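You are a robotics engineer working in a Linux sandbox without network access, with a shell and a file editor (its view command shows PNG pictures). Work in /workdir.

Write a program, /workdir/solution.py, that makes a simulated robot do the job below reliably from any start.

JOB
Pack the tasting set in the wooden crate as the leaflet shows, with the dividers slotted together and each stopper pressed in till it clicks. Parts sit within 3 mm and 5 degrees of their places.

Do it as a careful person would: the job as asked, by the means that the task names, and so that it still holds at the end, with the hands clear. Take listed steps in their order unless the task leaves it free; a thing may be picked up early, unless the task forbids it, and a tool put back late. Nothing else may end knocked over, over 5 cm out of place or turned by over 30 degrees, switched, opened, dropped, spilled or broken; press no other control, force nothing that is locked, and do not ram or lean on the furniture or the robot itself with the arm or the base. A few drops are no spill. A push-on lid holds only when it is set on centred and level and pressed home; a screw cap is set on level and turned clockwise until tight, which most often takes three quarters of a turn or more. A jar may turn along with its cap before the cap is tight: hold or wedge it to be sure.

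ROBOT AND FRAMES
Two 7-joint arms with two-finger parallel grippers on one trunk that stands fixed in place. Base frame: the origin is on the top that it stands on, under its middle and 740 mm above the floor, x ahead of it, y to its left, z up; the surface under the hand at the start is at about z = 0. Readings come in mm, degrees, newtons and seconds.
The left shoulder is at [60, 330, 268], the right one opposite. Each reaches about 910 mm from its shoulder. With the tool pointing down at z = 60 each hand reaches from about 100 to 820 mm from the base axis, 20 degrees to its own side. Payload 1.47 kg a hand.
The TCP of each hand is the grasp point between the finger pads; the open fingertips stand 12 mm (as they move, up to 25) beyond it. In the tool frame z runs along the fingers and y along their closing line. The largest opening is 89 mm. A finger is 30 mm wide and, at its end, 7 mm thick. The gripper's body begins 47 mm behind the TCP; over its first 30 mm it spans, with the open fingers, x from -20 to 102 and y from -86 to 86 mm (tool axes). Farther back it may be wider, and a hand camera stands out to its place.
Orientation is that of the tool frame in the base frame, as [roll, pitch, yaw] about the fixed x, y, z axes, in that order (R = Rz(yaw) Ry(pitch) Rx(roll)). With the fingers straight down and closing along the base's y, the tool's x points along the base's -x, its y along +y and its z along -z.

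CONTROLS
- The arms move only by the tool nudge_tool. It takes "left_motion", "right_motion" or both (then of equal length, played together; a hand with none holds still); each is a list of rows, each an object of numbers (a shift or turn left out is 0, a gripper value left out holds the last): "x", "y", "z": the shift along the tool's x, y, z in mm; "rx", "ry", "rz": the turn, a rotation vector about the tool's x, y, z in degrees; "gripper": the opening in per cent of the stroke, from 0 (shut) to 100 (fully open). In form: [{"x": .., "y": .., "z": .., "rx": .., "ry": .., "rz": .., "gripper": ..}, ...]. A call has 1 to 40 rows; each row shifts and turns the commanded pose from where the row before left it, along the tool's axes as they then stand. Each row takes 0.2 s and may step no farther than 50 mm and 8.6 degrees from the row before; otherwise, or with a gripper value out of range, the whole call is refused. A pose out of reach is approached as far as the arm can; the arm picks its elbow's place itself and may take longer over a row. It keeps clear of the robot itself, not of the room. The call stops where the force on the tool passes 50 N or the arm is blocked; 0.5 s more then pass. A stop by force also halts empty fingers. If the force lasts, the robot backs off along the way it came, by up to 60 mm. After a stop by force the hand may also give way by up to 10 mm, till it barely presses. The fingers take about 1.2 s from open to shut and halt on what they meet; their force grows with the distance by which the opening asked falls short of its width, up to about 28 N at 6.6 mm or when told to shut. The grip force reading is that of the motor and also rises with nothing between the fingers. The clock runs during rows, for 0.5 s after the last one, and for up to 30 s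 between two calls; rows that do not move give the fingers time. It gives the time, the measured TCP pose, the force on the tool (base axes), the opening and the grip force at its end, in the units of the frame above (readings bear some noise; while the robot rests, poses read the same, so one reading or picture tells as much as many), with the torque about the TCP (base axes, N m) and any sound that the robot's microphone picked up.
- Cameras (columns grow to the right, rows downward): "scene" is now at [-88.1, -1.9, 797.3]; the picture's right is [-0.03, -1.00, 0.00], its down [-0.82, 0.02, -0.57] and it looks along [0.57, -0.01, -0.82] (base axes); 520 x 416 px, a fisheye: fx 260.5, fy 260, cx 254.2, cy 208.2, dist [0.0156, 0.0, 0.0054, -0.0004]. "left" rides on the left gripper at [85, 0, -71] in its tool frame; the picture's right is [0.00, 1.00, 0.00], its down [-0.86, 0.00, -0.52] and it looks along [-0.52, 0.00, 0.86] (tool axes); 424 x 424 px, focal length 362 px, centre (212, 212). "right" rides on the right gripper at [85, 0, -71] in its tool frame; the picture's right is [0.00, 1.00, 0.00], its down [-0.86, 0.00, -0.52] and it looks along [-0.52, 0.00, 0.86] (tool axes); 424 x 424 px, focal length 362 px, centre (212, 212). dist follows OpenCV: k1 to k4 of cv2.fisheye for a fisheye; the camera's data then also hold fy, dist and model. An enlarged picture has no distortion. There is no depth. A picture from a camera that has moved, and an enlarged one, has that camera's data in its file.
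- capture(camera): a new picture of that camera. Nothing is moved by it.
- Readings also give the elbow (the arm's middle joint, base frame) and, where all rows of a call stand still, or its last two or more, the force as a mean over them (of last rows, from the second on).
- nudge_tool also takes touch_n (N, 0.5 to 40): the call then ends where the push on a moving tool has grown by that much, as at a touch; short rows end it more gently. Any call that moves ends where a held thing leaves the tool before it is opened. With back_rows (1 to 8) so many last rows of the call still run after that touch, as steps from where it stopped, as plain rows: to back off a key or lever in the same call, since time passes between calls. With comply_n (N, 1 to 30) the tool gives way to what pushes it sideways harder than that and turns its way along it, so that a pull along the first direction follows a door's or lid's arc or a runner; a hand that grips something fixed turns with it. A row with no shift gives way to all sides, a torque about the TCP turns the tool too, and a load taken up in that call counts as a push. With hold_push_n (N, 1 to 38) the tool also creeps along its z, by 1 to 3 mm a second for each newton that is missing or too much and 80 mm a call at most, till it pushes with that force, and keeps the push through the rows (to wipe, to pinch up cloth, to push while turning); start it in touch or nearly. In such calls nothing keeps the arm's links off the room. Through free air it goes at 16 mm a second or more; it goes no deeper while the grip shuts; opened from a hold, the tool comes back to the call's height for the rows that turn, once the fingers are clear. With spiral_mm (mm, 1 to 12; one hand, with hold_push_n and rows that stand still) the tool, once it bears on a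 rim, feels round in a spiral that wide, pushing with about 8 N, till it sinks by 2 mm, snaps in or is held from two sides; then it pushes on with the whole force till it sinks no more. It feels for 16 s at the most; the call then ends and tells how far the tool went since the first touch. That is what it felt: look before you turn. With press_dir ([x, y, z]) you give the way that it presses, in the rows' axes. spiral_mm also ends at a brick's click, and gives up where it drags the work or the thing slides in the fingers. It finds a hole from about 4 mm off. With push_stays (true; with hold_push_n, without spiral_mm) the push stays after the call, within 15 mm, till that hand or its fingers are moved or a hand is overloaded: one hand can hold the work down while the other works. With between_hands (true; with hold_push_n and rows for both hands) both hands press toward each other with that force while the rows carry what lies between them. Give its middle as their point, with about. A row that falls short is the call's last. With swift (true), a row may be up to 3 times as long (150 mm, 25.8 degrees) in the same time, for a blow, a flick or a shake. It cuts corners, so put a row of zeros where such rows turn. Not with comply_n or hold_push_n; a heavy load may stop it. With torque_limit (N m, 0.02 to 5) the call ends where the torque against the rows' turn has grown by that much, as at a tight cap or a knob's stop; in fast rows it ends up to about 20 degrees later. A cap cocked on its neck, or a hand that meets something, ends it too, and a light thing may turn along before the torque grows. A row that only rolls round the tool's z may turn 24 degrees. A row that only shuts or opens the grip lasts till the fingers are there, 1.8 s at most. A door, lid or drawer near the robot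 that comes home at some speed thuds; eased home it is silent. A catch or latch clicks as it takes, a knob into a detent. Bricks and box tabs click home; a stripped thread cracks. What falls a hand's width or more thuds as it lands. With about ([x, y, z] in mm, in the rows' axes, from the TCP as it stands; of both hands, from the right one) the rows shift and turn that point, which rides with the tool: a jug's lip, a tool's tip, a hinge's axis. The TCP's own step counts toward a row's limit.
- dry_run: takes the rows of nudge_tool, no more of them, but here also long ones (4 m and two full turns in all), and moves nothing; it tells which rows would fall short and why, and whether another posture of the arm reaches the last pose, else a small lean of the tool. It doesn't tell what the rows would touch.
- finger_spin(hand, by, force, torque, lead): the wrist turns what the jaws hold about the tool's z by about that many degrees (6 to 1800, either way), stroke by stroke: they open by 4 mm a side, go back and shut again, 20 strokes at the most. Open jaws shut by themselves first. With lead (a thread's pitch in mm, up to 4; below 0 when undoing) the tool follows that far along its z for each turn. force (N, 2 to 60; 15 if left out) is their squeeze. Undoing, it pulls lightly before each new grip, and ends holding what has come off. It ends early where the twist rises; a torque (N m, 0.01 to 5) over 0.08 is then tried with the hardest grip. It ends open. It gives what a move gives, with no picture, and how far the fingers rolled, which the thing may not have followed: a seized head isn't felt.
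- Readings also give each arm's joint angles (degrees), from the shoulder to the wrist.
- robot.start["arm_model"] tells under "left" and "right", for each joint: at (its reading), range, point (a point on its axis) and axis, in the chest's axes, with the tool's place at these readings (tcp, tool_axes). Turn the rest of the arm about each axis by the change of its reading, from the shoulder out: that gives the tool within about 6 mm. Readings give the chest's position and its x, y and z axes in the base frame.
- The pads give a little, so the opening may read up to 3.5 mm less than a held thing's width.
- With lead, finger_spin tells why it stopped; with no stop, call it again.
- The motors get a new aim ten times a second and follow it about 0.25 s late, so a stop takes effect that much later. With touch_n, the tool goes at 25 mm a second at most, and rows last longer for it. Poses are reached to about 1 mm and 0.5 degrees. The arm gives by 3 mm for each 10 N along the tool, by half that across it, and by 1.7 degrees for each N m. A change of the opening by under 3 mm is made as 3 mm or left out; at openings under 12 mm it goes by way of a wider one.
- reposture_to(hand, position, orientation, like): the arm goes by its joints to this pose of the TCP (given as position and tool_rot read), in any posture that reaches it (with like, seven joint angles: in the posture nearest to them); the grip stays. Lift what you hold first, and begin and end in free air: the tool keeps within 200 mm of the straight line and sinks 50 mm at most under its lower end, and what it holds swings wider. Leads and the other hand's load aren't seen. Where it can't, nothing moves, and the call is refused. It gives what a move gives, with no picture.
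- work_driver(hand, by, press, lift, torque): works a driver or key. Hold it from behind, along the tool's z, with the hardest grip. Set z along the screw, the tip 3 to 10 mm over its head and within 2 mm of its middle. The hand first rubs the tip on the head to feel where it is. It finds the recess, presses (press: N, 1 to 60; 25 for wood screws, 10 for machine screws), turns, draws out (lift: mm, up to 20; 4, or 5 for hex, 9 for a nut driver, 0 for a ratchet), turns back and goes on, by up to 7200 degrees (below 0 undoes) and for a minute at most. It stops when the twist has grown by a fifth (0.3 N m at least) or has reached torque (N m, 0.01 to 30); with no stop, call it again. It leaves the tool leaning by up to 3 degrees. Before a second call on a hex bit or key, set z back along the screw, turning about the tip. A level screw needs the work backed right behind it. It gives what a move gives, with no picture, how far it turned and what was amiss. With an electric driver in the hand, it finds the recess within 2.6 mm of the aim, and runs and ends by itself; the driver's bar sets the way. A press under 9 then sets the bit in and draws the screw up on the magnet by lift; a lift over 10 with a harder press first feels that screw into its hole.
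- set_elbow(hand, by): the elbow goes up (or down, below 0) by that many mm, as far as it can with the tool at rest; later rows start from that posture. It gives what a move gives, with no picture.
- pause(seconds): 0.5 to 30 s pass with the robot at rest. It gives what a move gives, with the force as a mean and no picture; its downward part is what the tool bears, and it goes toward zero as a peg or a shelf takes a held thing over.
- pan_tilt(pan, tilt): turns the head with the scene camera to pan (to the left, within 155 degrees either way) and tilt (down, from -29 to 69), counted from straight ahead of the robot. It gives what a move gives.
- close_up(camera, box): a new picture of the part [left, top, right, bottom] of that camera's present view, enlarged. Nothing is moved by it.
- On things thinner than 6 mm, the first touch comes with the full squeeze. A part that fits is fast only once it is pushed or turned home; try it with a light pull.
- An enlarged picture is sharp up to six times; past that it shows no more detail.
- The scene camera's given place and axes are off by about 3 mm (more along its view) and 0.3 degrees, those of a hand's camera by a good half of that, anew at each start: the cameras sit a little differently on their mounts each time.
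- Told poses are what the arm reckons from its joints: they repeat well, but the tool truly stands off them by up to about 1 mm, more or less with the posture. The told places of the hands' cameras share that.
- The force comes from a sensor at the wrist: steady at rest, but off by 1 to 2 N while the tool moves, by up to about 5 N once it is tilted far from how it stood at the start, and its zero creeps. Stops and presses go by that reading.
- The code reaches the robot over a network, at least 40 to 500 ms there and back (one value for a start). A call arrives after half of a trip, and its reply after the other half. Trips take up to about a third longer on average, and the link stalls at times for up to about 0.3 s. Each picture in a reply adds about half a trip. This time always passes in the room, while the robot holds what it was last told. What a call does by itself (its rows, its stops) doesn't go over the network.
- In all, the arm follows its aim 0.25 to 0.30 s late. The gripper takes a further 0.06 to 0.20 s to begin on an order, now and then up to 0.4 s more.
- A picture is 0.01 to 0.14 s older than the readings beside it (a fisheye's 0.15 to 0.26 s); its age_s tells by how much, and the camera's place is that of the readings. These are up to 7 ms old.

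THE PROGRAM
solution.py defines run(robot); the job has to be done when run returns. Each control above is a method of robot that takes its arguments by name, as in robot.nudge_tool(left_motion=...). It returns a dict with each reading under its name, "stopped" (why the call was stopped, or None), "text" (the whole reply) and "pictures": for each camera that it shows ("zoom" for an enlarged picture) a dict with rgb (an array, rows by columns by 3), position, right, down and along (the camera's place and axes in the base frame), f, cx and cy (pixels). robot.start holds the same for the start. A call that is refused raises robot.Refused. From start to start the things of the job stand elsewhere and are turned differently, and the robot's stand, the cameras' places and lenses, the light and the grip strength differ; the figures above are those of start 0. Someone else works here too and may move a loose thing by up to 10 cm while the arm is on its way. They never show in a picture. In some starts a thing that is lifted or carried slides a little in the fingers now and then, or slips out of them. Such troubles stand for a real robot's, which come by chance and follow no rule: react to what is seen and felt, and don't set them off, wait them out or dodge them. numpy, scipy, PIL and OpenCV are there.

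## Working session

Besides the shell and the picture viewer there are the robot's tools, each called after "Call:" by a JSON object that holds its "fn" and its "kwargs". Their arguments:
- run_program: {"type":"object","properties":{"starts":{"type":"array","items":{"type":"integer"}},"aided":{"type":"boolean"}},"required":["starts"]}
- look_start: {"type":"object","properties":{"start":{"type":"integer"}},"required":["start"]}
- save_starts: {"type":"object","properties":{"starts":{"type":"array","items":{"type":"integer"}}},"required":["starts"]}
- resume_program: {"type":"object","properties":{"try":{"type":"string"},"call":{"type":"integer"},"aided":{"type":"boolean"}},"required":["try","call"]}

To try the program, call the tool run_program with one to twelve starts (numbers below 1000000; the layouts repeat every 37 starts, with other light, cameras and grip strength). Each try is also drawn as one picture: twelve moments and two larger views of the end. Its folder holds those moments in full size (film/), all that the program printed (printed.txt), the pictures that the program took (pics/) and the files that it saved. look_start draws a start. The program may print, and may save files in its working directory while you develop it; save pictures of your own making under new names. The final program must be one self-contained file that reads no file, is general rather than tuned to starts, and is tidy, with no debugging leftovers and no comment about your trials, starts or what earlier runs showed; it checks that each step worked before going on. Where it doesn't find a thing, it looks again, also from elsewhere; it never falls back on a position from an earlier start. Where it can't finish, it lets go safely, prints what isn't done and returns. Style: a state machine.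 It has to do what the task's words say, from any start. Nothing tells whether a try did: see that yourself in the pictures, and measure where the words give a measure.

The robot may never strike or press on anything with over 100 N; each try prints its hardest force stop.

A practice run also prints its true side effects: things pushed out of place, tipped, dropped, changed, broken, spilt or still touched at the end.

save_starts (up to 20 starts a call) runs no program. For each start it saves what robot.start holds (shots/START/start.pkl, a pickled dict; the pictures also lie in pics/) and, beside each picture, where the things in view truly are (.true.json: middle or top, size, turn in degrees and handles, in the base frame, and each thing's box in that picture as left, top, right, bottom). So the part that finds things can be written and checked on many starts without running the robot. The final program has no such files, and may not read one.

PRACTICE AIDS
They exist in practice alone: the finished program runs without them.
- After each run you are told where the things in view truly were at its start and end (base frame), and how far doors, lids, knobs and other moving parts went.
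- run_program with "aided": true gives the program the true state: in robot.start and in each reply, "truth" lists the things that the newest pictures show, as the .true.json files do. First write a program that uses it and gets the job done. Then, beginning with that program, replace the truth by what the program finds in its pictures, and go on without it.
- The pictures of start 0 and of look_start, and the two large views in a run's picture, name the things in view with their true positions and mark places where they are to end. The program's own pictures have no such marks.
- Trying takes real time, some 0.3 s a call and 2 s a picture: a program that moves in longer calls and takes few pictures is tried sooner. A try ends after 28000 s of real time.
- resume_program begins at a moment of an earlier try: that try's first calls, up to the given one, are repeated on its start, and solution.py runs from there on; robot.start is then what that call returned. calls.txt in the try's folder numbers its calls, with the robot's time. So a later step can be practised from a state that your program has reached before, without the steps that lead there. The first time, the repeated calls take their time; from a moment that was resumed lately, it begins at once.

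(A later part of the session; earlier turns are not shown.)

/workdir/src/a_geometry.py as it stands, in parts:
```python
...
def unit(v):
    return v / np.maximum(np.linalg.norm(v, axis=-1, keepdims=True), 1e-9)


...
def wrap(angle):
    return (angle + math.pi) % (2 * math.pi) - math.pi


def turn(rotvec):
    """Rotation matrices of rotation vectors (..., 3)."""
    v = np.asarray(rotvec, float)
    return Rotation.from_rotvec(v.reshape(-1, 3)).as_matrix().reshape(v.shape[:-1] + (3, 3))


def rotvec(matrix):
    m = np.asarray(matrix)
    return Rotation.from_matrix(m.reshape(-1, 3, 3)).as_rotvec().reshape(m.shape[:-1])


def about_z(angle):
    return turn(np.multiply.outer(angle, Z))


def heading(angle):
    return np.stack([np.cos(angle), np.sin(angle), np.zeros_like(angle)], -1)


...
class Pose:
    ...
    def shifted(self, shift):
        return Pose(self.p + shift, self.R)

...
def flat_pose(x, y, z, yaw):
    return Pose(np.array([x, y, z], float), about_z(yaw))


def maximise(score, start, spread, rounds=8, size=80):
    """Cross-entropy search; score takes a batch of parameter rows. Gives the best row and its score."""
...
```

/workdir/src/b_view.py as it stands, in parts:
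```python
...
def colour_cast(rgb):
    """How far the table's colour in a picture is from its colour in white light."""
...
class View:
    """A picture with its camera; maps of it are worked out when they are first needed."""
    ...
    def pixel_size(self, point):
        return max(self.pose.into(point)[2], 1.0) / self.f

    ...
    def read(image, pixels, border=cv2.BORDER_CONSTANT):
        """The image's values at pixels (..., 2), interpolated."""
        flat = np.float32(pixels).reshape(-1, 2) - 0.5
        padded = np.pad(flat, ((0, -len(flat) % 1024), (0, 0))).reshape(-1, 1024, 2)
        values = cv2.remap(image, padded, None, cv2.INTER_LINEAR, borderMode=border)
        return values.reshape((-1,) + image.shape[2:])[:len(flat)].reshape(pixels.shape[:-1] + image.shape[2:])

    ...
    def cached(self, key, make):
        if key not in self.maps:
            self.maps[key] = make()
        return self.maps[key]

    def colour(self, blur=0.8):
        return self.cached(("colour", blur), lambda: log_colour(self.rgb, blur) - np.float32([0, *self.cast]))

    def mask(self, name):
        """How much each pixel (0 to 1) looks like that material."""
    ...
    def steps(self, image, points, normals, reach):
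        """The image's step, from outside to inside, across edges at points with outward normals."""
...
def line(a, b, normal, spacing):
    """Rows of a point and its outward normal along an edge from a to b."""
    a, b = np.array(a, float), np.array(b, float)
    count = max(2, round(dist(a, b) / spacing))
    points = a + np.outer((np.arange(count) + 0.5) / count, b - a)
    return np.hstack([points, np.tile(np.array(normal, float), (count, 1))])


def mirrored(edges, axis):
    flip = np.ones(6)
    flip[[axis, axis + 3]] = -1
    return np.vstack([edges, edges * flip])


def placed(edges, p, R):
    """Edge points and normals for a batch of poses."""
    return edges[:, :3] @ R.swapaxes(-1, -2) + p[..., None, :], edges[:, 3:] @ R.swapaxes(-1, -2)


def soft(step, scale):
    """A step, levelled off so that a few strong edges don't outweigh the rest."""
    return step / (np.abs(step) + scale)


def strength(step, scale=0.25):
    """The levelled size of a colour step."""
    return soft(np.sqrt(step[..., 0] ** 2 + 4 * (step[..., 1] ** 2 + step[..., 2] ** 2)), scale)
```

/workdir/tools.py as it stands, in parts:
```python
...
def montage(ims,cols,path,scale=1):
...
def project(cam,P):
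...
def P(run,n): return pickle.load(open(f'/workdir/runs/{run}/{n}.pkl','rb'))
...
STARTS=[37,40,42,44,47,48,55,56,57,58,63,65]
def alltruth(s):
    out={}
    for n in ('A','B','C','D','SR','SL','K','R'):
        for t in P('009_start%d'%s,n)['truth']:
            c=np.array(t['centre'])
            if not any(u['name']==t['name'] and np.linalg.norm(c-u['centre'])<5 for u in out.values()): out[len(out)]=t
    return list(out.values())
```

View /workdir/tmp/m.png

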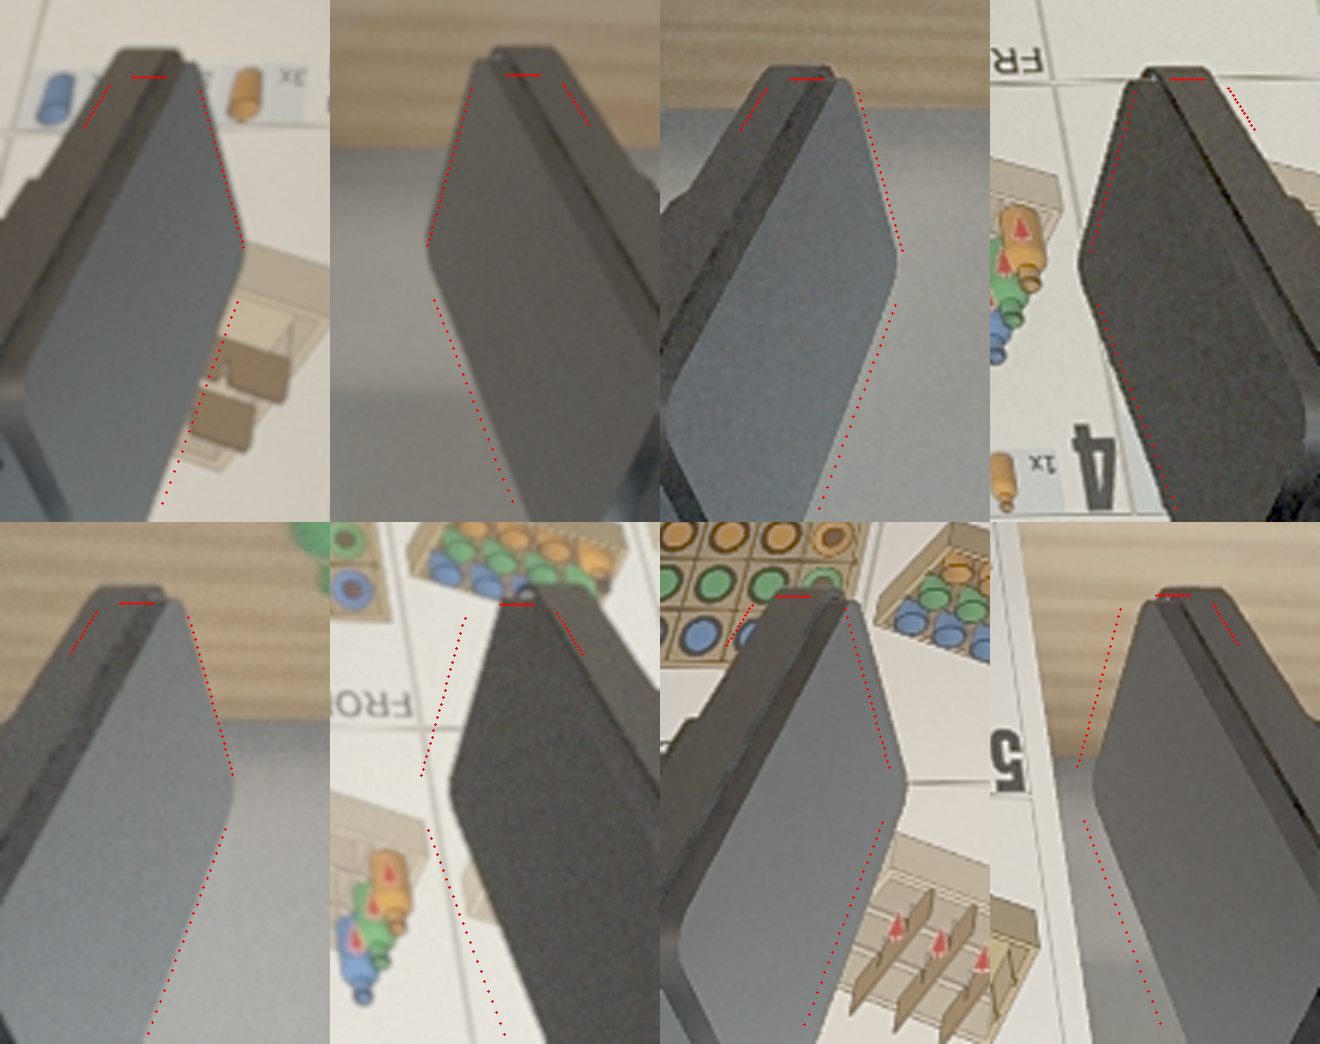

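```bash
cd /workdir
cat > src/c_robot.py <<'E'

# ---------------------------------------------------------------- the robot's own shape

SIDE = {"left": -1, "right": 1}
JOINT_LOW = np.radians([-175, -116, -175, -3, -175, -95, -175])
JOINT_HIGH = np.radians([175, 118, 175, 181, 175, 178, 175])
STROKE = 88.8
CAMERA_AT = np.array([85.3, 0.0, -70.6])     # in the tool frame
CAMERA_DIP = rad(58.84)                      # below level, with the tool pointing down
FINGERS_DOWN = np.diag([-1.0, 1.0, -1.0])


def tool_down(yaw, lean=0.0):
    return about_z(yaw) @ turn(lean * Y) @ FINGERS_DOWN


def shoulder(hand):
    return np.array([60.0, -330.0 * SIDE[hand], 268.0])


def forward(hand, q):
    """TCP, tool axes, joint places and joint axes for joint angles (..., 7)."""
    links = [shoulder(hand), (0, 0, 0), (0, 0, 293), (52.5, 0, 0), (-77.5, 0, 342.5), (0, 0, 0), (-76, 0, 97)]
    R = np.broadcast_to(np.eye(3), q.shape[:-1] + (3, 3))
    p, places, axes = 0.0, [], []
    for i, link in enumerate(links):
        axis = Y if i % 2 else SIDE[hand] * Z
        p = p + R @ np.array(link, float)
        places.append(p)
        axes.append(R @ axis)
        R = R @ turn(q[..., i, None] * axis)
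    return p + 149.8 * R[..., 2], R * [-1, -1, 1], np.stack(places, -2), np.stack(axes, -2)


def joint_margin(q):
    return np.minimum(q - JOINT_LOW, JOINT_HIGH - q).min(-1)


def follow(hand, q, p, R, steps=8):
    """The joints that a straight move to (p, R) ends in, kept off their limits, and how far it falls short."""
    p0, R0, _, _ = forward(hand, q)
    swing = rotvec(R @ R0.swapaxes(-1, -2))
    for part in [*np.linspace(0, 1, steps + 1)[1:], 1, 1, 1]:
        tcp, tool, places, axes = forward(hand, q)
        error = np.concatenate([p0 + part * (p - p0) - tcp,
                                300 * rotvec(turn(part * swing) @ R0 @ tool.swapaxes(-1, -2))], -1)
        J = np.concatenate([np.cross(axes, tcp[..., None, :] - places), 300 * axes], -1)
        solver = J @ np.linalg.inv(J.swapaxes(-1, -2) @ J + 60 * np.eye(6))
        relief = np.clip(q, JOINT_LOW + rad(18), JOINT_HIGH - rad(18)) - q
        step = relief + (solver @ (error - (relief[..., None, :] @ J)[..., 0, :])[..., None])[..., 0]
        step *= np.minimum(1, 0.5 / np.abs(step).max(-1, keepdims=True).clip(1e-9))
        q = np.clip(q + step, JOINT_LOW + rad(2), JOINT_HIGH - rad(2))
    return q, np.linalg.norm(error, axis=-1)


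def posture(hand, p, R):
    """A natural, elbow-up posture for tool poses, and how far it falls short."""
    reach = p - 200 * R[..., 2] - shoulder(hand)
    azimuth = np.arctan2(reach[..., 1], reach[..., 0])
    yaw = np.arctan2(R[..., 1, 1] + R[..., 0, 0] * -1, R[..., 1, 0] * -1 - R[..., 0, 1])
    roll = wrap(azimuth - (math.pi / 2 - yaw) - math.pi).clip(-rad(165), rad(165))
    q = np.broadcast_to(np.radians([0, -25, 0, 125, 0, 80, 0]), azimuth.shape + (7,)).copy()
    q[..., 0], q[..., 6] = SIDE[hand] * azimuth, SIDE[hand] * roll
    return follow(hand, q, p, R, 10)


def tip_reach(gap):
    """How far the fingertips stand beyond the TCP."""
    return math.sqrt(55 ** 2 - (35.5 - (STROKE - gap) / 2) ** 2) - 30.3


def box_points(xs, ys, zs, spacing):
    """Points on the faces of a box."""
    ticks = [np.linspace(a, b, max(2, math.ceil(abs(b - a) / spacing) + 1)) for a, b in (xs, ys, zs)]
    grid = np.stack(np.meshgrid(*ticks, indexing="ij"), -1)
    face = np.ones(grid.shape[:3], bool)
    face[1:-1, 1:-1, 1:-1] = False
    return grid[face]


def balls(points, radius=0.0):
    return np.column_stack([points, np.broadcast_to(radius, len(points))])


def finger_parts(gap):
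    """The convex parts of one finger, each as balls (x, y, z, radius) in the tool frame."""
    y, tip = gap / 2, tip_reach(gap)
    elbow = [np.interp(gap, [0, 44, STROKE], v) for v in ([46, 64, 79], [-45, -53, -70])]
    link = [(x, *yz) for yz in np.linspace((y + 11, tip - 46), elbow, 7) for x in (-4, 4)]
    return [balls(box_points((-15.5, 15.5), (y, y + 7), (tip - 43, tip), 8)),
            balls(box_points((-9, 9), (y + 7, y + 13.5), (tip - 43, tip - 10), 9)),
            balls(link, 7.5)]


def hand_balls(gap):
    finger = np.vstack(finger_parts(gap))
    body = [(x * w, y, z, 10) for z, w in ((-57, 13), (-80, 17), (-105, 21), (-135, 24))
            for x in (-1, 1) for y in (-41, -20, 0, 20, 41)]
    back = [(-41, y, z, 11) for y in (-9, 9) for z in (-93, -112)]
    camera = [(96, 0, -84, 20), (75, 0, -101, 8), (55, 0, -114, 8)]
    wrist = [(0, 0, z, 44) for z in (-170, -205, -245)] + [(0, y, -172, 13) for y in (-48, 48)]
    return np.vstack([finger, finger * [1, -1, 1, 1], body, back, camera, wrist])


def arm_balls(hand, q):
    """Balls along the forearm and wrist for postures (..., 7)."""
    places = forward(hand, q)[2]
    elbow, wrist, flange = places[..., 3, :], places[..., 4, :], places[..., 6, :]
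    centres = np.stack([elbow + t * (wrist - elbow) for t in (0, 0.3, 0.55, 0.8, 1)] + [(wrist + flange) / 2], -2)
    return centres, np.array([85, 80, 75, 70, 65, 50.0])


def hide_robot(view, joints, tools, gaps, own=None):
    """Mark what the arms, the fingers and the head's mast hide in a view."""
    around = unit(box_points((-1, 1), (-1, 1), (-1, 1), 1))

    def capsule(a, b, radius):
        for t in np.linspace(0, 1, 5)[:-1]:
            view.hide(np.vstack([a + (b - a) * s + radius * around for s in (t, t + 0.25)]))
    view.hide(box_points((-100, 82), (-32, 32), (85, 125), 200))
    view.hide(np.vstack([53 * heading(np.linspace(0, 6.3, 16)) + z * Z for z in (0, 60)]))
    capsule(np.array([-20.0, 0, 110]), np.array([-40.0, 0, 600]), 24)
    for hand in SIDE:
        places, axes = forward(hand, joints[hand])[2:]
        foot = shoulder(hand) * [1, 1, 0]
        view.hide(np.vstack([foot + r * heading(np.linspace(0, 6.3, 16)) + z * Z for r, z in ((66, 0), (56, 230))]))
        capsule(places[1] - 55 * axes[1], places[1] + 55 * axes[1], 68)
        capsule(places[1], places[3], 85)
        for part in finger_parts(gaps[hand]):
            for flip in (1, -1):
                hull = (part[:, None, :3] + (part[:, None, 3:] + 0.4) * around).reshape(-1, 3)
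                view.hide(tools[hand].out(hull * [1, flip, 1]))
        if hand != own:
            capsule(places[3], places[4], 80)
            capsule(places[4], tools[hand].out([0, 0, -95]), 62)
            capsule(tools[hand].out([30, 0, -125]), tools[hand].out([96, 0, -84]), 20)


def calibrate_mount(views):
    """The shift of a hand's camera, found from the outline of its open fingers. Views are in the tool frame."""
    y = STROKE / 2
    edges = mirrored(np.vstack([line((11, y + 0.7, 12), (-10, y + 0.7, 12), (0, -0.7, 0.7), 1.2),
                                line((-15, y + 0.2, 6), (-15, y + 0.25, -15), (-0.7, -0.7, 0), 1.2),
                                line((16, y + 6.7, 9), (16, y + 6.7, 2), Y, 0.6),
                                line((14.2, y + 3, 11.5), (14.2, y + 6, 11.5), Z, 0.2)]), 1)

    def score(shifts, blur):
        points, total = edges[:, :3] - shifts[:, None], 0
        for view in views:
            step = view.steps(view.colour(blur), points, edges[:, 3:], 1.3 * blur + 0.3)
            total = total + (strength(step, 0.4) - 0.5 * soft(step[..., 0], 0.4)).mean(1)
        return total / len(views)
    shift, _ = maximise(lambda s: score(s, 2.5), [0, 0, 0], [1.8] * 3, 7, 200)
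    return maximise(lambda s: score(s, 0.8), shift, [0.4] * 3)

E
python3 - <<'E'
import re
s=open('/workdir/src/c_robot.py').read()
s=s.replace("""    yaw = np.arctan2(R[..., 1, 1] + R[..., 0, 0] * -1, R[..., 1, 0] * -1 - R[..., 0, 1])
    roll = wrap(azimuth - (math.pi / 2 - yaw) - math.pi).clip(-rad(165), rad(165))
""","""    yaw = np.arctan2(-R[..., 1, 0] - R[..., 0, 1], R[..., 1, 1] - R[..., 0, 0])
    roll = wrap(azimuth - yaw - math.pi).clip(-rad(165), rad(165))
""")
open('/workdir/src/c_robot.py','w').write(s)
E
cat > src/d_fixtures.py <<'E'

# ---------------------------------------------------------------- crate, mat, leaflet and stand

MAT_HALF, MAT_TOP = np.array([400.0, 150.0]), 9.0
CRATE_HALF, CRATE_INSIDE = np.array([122.5, 92.0]), np.array([112.5, 84.0])
CRATE_HEIGHT, CRATE_FLOOR, PITCH = 52.0, 6.0, 57.0
RIM, FLOOR = MAT_TOP + CRATE_HEIGHT, MAT_TOP + CRATE_FLOOR
STAND_HALF, STAND_HEIGHT = np.array([76.0, 15.0]), 15.0
LEAFLET_HALF_WIDTH, LEAFLET_LENGTH, LEAFLET_SLOPE = 210.0, 297.0, rad(55)
LEAFLET_UP = np.array([0, math.cos(LEAFLET_SLOPE), math.sin(LEAFLET_SLOPE)])


def rectangle(half, z, spacing, outward=1):
    a, b = half
    return np.vstack([mirrored(line((-a, b, z), (a, b, z), outward * Y, spacing), 1),
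                      mirrored(line((a, -b, z), (a, b, z), outward * X, spacing), 0)])


def flat_poses(rows, z):
    """Places and turns for rows of x, y and yaw."""
    return np.column_stack([rows[:, :2], np.full(len(rows), z)]), about_z(rows[:, 2])


def grid_search(score, xs, ys, yaws):
    rows = np.stack(np.meshgrid(xs, ys, yaws), -1).reshape(-1, 3)
    values = np.concatenate([score(part) for part in np.array_split(rows, len(rows) // 4000 + 1)])
    return rows[values.argmax()]


def reach_for(view, point, mm):
    """A blur and an edge reach, in pixels, for detail of about this size."""
    blur = min((0.8, 1.6, 3.2, 6.4), key=lambda b: abs(math.log(b * 1.5 * view.pixel_size(point) / mm)))
    return blur, 1.5 * blur


def grey_steps(views, edges, p, R, mm):
    """How much greyer than their surround these outlines are."""
    points, normals = placed(edges, p, R)
    total = 0
    for view in views:
        blur, reach = reach_for(view, p[0], mm)
        image = view.cached(("grey", blur), lambda: cv2.GaussianBlur(view.mask("grey"), (0, 0), blur))
        total = total + view.steps(image, points, normals, reach).mean(1)
    return total / len(views)


def bright_steps(views, edges, p, R, mm):
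    """How clearly these edges show as those of a bright, flat top."""
    points, normals = placed(edges, p, R)
    total = 0
    for view in views:
        blur, reach = reach_for(view, p[0], mm)
        step = view.steps(view.colour(blur), points, normals, reach)
        total = total + (0.5 * strength(step) + 0.5 * soft(step[..., 0], 0.25)).mean(1)
    return total / len(views)


def fit_flat(score, start, z, sizes, arm):
    """Fit x, y and yaw from coarse to fine; arm is the thing's half length."""
    for mm in sizes:
        start, value = maximise(lambda rows: score(*flat_poses(rows, z), mm), start, [mm, mm, mm / arm], 6, 60)
    return flat_pose(start[0], start[1], z, start[2]), value


def as_row(pose):
    return [pose.p[0], pose.p[1], pose.yaw]


MAT_EDGES = rectangle(MAT_HALF, MAT_TOP, 40)
CRATE_EDGES = np.vstack([rectangle(CRATE_HALF, CRATE_HEIGHT, 6), rectangle(CRATE_INSIDE, CRATE_HEIGHT, 6, -1)])
STAND_EDGES = rectangle(STAND_HALF, STAND_HEIGHT, 5)
LEAFLET_EDGES = np.vstack([line((-LEAFLET_HALF_WIDTH, 0, 3), (LEAFLET_HALF_WIDTH, 0, 3), -LEAFLET_UP, 20),
                           mirrored(line(LEAFLET_HALF_WIDTH * X, LEAFLET_HALF_WIDTH * X + 130 * LEAFLET_UP, X, 10), 0)])


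def fit_crate(views, guess, sizes=(2.5, 0.8)):
    return fit_flat(lambda p, R, mm: bright_steps(views, CRATE_EDGES, p, R, mm), as_row(guess), MAT_TOP, sizes, 100)


def find_crate(views):
    """The crate's frame: x runs along its rows to the leaflet's right, y to the back row."""
    row = grid_search(lambda rows: bright_steps(views, CRATE_EDGES[::5], *flat_poses(rows, MAT_TOP), 6),
                      np.arange(200, 520, 8), np.arange(-220, 300, 8), np.radians(np.arange(-160, 20, 6)))
    return fit_crate(views, flat_pose(row[0], row[1], MAT_TOP, row[2]), (4, 1.5))


def find_mat(views):
    row = grid_search(lambda rows: grey_steps(views, MAT_EDGES, *flat_poses(rows, 0), 10),
                      np.arange(200, 520, 10), np.arange(-220, 300, 10), np.radians(np.arange(-102, -77, 2)))
    return fit_mat(views, flat_pose(row[0], row[1], 0, row[2]))


def fit_mat(views, guess):
    return fit_flat(lambda p, R, mm: grey_steps(views, MAT_EDGES, p, R, mm), as_row(guess), 0, (5, 2), 300)


def find_leaflet(views, mat):
    """The frame at the middle of the leaning leaflet's lower edge, behind the mat."""
    def score(p, R, mm):
        return grey_steps(views, LEAFLET_EDGES, p, R, mm) + 0.5 * bright_steps(views, LEAFLET_EDGES, p, R, mm)
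    x, y, _ = mat.out([0, MAT_HALF[1], 0])
    row = grid_search(lambda rows: score(*flat_poses(rows, 0), 6), x + np.arange(-10, 80, 6),
                      y + np.arange(-100, 100, 6), mat.yaw + np.radians(np.arange(-12, 13, 2)))
    return fit_flat(score, row, 0, (4, 1.5), 200)


def find_stand(views, mat):
    """The wooden block with holes for the stoppers, near the mat's front edge."""
    def score(p, R, mm):
        return bright_steps(views, STAND_EDGES, p, R, mm) - 0.5 * grey_steps(views, STAND_EDGES, p, R, mm)
    x, y, _ = mat.out([0, -MAT_HALF[1], 0])
    row = grid_search(lambda rows: score(*flat_poses(rows, MAT_TOP), 4), x + np.arange(10, 46, 4),
                      y + np.arange(-120, 120, 4), mat.yaw + np.radians([-4, 0, 4]))
    return fit_flat(score, row, MAT_TOP, (3, 1), 70)


def register(views, crate, mat):
    """The correction of the scene camera's pose that makes it agree with the hand cameras."""
    eye = views[0].pose
    sigma = np.array([3, 3, 4, rad(0.3), rad(0.3), rad(0.3)])

    def score(rows, mm):
        R = eye.R @ turn(-rows[:, 3:]) @ eye.R.T
        moved = [((R @ (pose.p - eye.out(rows[:, :3]))[..., None])[..., 0] + eye.p, R @ pose.R)
                 for pose in (crate, mat)]
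        return (bright_steps(views, CRATE_EDGES, *moved[0], mm) + grey_steps(views, MAT_EDGES, *moved[1], mm)
                - 0.002 * ((rows / sigma) ** 2).sum(1))
    row, _ = maximise(lambda rows: score(rows, 4), np.zeros(6), sigma, 8, 150)
    row, _ = maximise(lambda rows: score(rows, 1.5), row, 0.4 * sigma, 10, 150)
    return Pose(row[:3], turn(row[3:]))

E
cat > dev.py <<'E'
import sys,glob,time; sys.path.insert(0,'/workdir')
from tools import *
for _f in sorted(glob.glob('/workdir/src/*.py')): exec(compile(open(_f).read(),_f,'exec'))
np.set_printoptions(precision=1,suppress=True,linewidth=170)
def tool(d,h): return Pose(np.array(d[h+'_position']),Rotation.from_euler('xyz',d[h+'_tool_rot'],degrees=True).as_matrix())
def hide(v,st,own=None): hide_robot(v,{h:np.radians(st[h+'_joint angles']) for h in SIDE},{h:tool(st,h) for h in SIDE},{h:st[h+'_finger_gap'] for h in SIDE},own)
MOUNT=Pose(CAMERA_AT,turn(np.radians([-24.39,-24.39,87.58])))
def dataset(s):
    r='009_start%d'%s; V={}
    for h,names in (('right','ABCD'),('left','RK')):
        C={n:P(r,n) for n in names}; cast=np.median([colour_cast(c['rgb']) for c in C.values()],0)
        vs=[View(c,cast) for c in C.values()]
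        for v in vs: v.pose=MOUNT
        sh,q=calibrate_mount(vs)
        for n,v in zip(names,vs):
            v.pose=tool(C[n]['state'],h)@MOUNT.shifted(sh); hide(v,C[n]['state'],h); V[n]=v
    cast=colour_cast(P(r,'SR')['rgb'])
    for n in ('SL','SR'):
        c=P(r,n); V[n]=View(c,cast); hide(V[n],c['state'])
    return V
def draw(v,pts,col=(255,0,0),im=None,k=2):
    if im is None:
        im=cv2.resize(v.rgb,None,fx=k,fy=k,interpolation=cv2.INTER_CUBIC); fr=cv2.resize(v.free,None,fx=k,fy=k)<.5; im[fr]=im[fr]//2+np.uint8([60,0,60])
    for u in v.project(np.reshape(pts,(-1,3))):
        if abs(u).max()<1e4: cv2.circle(im,tuple((u*k).astype(int)),0 if k<2 else 1,col,-1)
    return im
E
cat > tmp/fix.py <<'E'
exec(open('/workdir/dev.py').read())
ims=[]
for s in STARTS:
    t0=time.time(); V=dataset(s); T=alltruth(s); cr=[t for t in T if 'crate' in t['name']][0]; d=max([t['centre'] for t in T if 'short' in t['name']]); c0=np.array([d[0],d[1]-260,0])
    S=[V['SL'],V['SR']]; t1=time.time()
    crate,q=find_crate(S); mat,qm=find_mat(S); t2=time.time()
    e=lambda c:np.r_[(c.p-cr['centre'])[:2],np.degrees(c.yaw)-cr['yaw']]
    K,qk=fit_crate([V['K']],crate,(5,2.5,.8)); C,qc=fit_crate([V['C']],crate,(5,2.5,.8))
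    H=[V[n] for n in 'ABCD']; mat2,qm2=fit_mat(H,mat); mount=register(S,C,mat2)
    for v in S: v.pose=v.pose@mount
    leaf,ql=find_leaflet(S+[V['A'],V['C']],mat2); st,qs=find_stand(S+[V['C'],V['B']],mat2)
    print(s,'S',e(crate),'%.2f'%q,'K',e(K),'%.2f'%qk,'C',e(C),'%.2f'%qc,'mat',(mat2.p-c0)[:2],'%.1f %.2f'%(np.degrees(mat2.yaw),qm),'leaf',(leaf.p-c0)[:2],'%.0f %.2f'%(np.degrees(leaf.yaw),ql),'st',(st.p-c0)[:2],'%.2f'%qs,'t %.1f %.1f %.1f'%(t1-t0,t2-t1,time.time()-t2))
    if s in (55,65):
      for n in ('SR','C','A'):
        ims.append(cv2.resize(draw(V[n],np.vstack([C.out(CRATE_EDGES[:,:3]),mat2.out(MAT_EDGES[:,:3]),leaf.out(LEAFLET_EDGES[:,:3]),st.out(STAND_EDGES[:,:3])])),(640,640),interpolation=cv2.INTER_AREA))
montage(ims,3,'tmp/m.png')
E
python3 tmp/fix.py
```

```text
37 S [-1.1  2.7  0.1] 0.45 K [ 1.8 -1.1  0.1] 0.66 C [ 1.8 -0.5 -0. ] 0.33 mat [-7.5 -2.3] -90.0 0.28 leaf [164.9   2.7] -88 0.46 st [-135.4   -1.6] 0.33 t 0.6 1.9 1.0
40 S [-1.7 -1.5  0.2] 0.52 K [-1.3  0.6  0.1] 0.60 C [ 0.3 -0.3  0. ] 0.56 mat [-9.3 -1.5] -90.1 0.35 leaf [168.4 -15.6] -90 0.42 st [-136.9   -0.9] 0.70 t 0.6 1.9 0.9
42 S [ 3.9 -6.5 -0.1] 0.44 K [-0.9 -0.3  0. ] 0.61 C [ 1.4  0.7 -0.1] 0.35 mat [-8.1 -0.4] -90.0 0.28 leaf [170.   -1.1] -91 0.44 st [-136.3    0.5] 0.45 t 0.6 1.6 0.8
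44 S [ 0.5 -0.4 -0.1] 0.45 K [-1.   0.   0.1] 0.64 C [ 1.3 -0.4 -0.2] 0.33 mat [-8.7 -1.7] -90.1 0.28 leaf [163.1  15.3] -89 0.43 st [-136.2   -0.9] 0.47 t 0.5 1.5 0.7
47 S [-3.4 -2.4 -0.3] 0.48 K [-0.1  0.3  0.1] 0.63 C [ 0.9 -0.7 -0. ] 0.45 mat [-8.1 56.4] -90.2 0.25 leaf [159.9  10.2] -90 0.35 st [-136.3   -0.7] 0.29 t 0.5 1.5 0.8
48 S [-6.3 -0.3 -0.2] 0.52 K [-0.8  0.5  0.1] 0.65 C [-0.5  1.   0. ] 0.54 mat [-10.   0.] -90.1 0.33 leaf [163.7  15.7] -90 0.42 st [-138.3    0.7] 0.60 t 0.5 1.5 0.8
55 S [-3.5 -4.8  0.1] 0.54 K [-0.4  0.   0. ] 0.64 C [0.6 0.2 0. ] 0.57 mat [-9.5 -0.4] -90.0 0.29 leaf [168.8 -12. ] -91 0.24 st [-136.8   -0.4] 0.62 t 0.5 1.5 0.8
56 S [-6.   1.   0.1] 0.51 K [1.1 0.5 0. ] 0.64 C [-0.7  1.6  0.3] 0.57 mat [-9.7  0.6] -90.0 0.36 leaf [169.8  86.7] -90 0.45 st [-138.3    1.3] 0.57 t 0.5 1.5 0.7
57 S [ 1.6 -1.2  0.2] 0.45 K [0.4 0.4 0.1] 0.64 C [ 0.8 -1.4  0.2] 0.33 mat [-8.8 -2.6] -90.0 0.30 leaf [167.5  -2.2] -91 0.49 st [-136.4   -2.1] 0.49 t 0.5 1.4 0.7
58 S [ 1.9 -0.6 -0.2] 0.51 K [ 0.4 -0.6 -0.1] 0.65 C [-1.1  1.6  0.2] 0.59 mat [-10.    1.3] -89.9 0.25 leaf [158.8 -18.6] -91 0.41 st [-139.2    1.8] 0.33 t 0.5 1.5 0.8
63 S [-0.6 -3.1  0. ] 0.51 K [-0.1 -0.7 -0. ] 0.62 C [-0.7  0.3  0. ] 0.57 mat [-10.3   1.1] -89.9 0.32 leaf [159.7   1.1] -90 0.42 st [-137.9    0.1] 0.74 t 0.5 1.5 0.8
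65 S [ 2.8 -1.6 -0.4] 0.45 K [ 0.2 -0.2 -0.3] 0.63 C [-0.7  1.3 -0.4] 0.33 mat [-10.1   2. ] -90.1 0.23 leaf [164.1  21.1] -90 0.36 st [-138.8    1.9] 0.31 t 0.5 1.6 0.9
```

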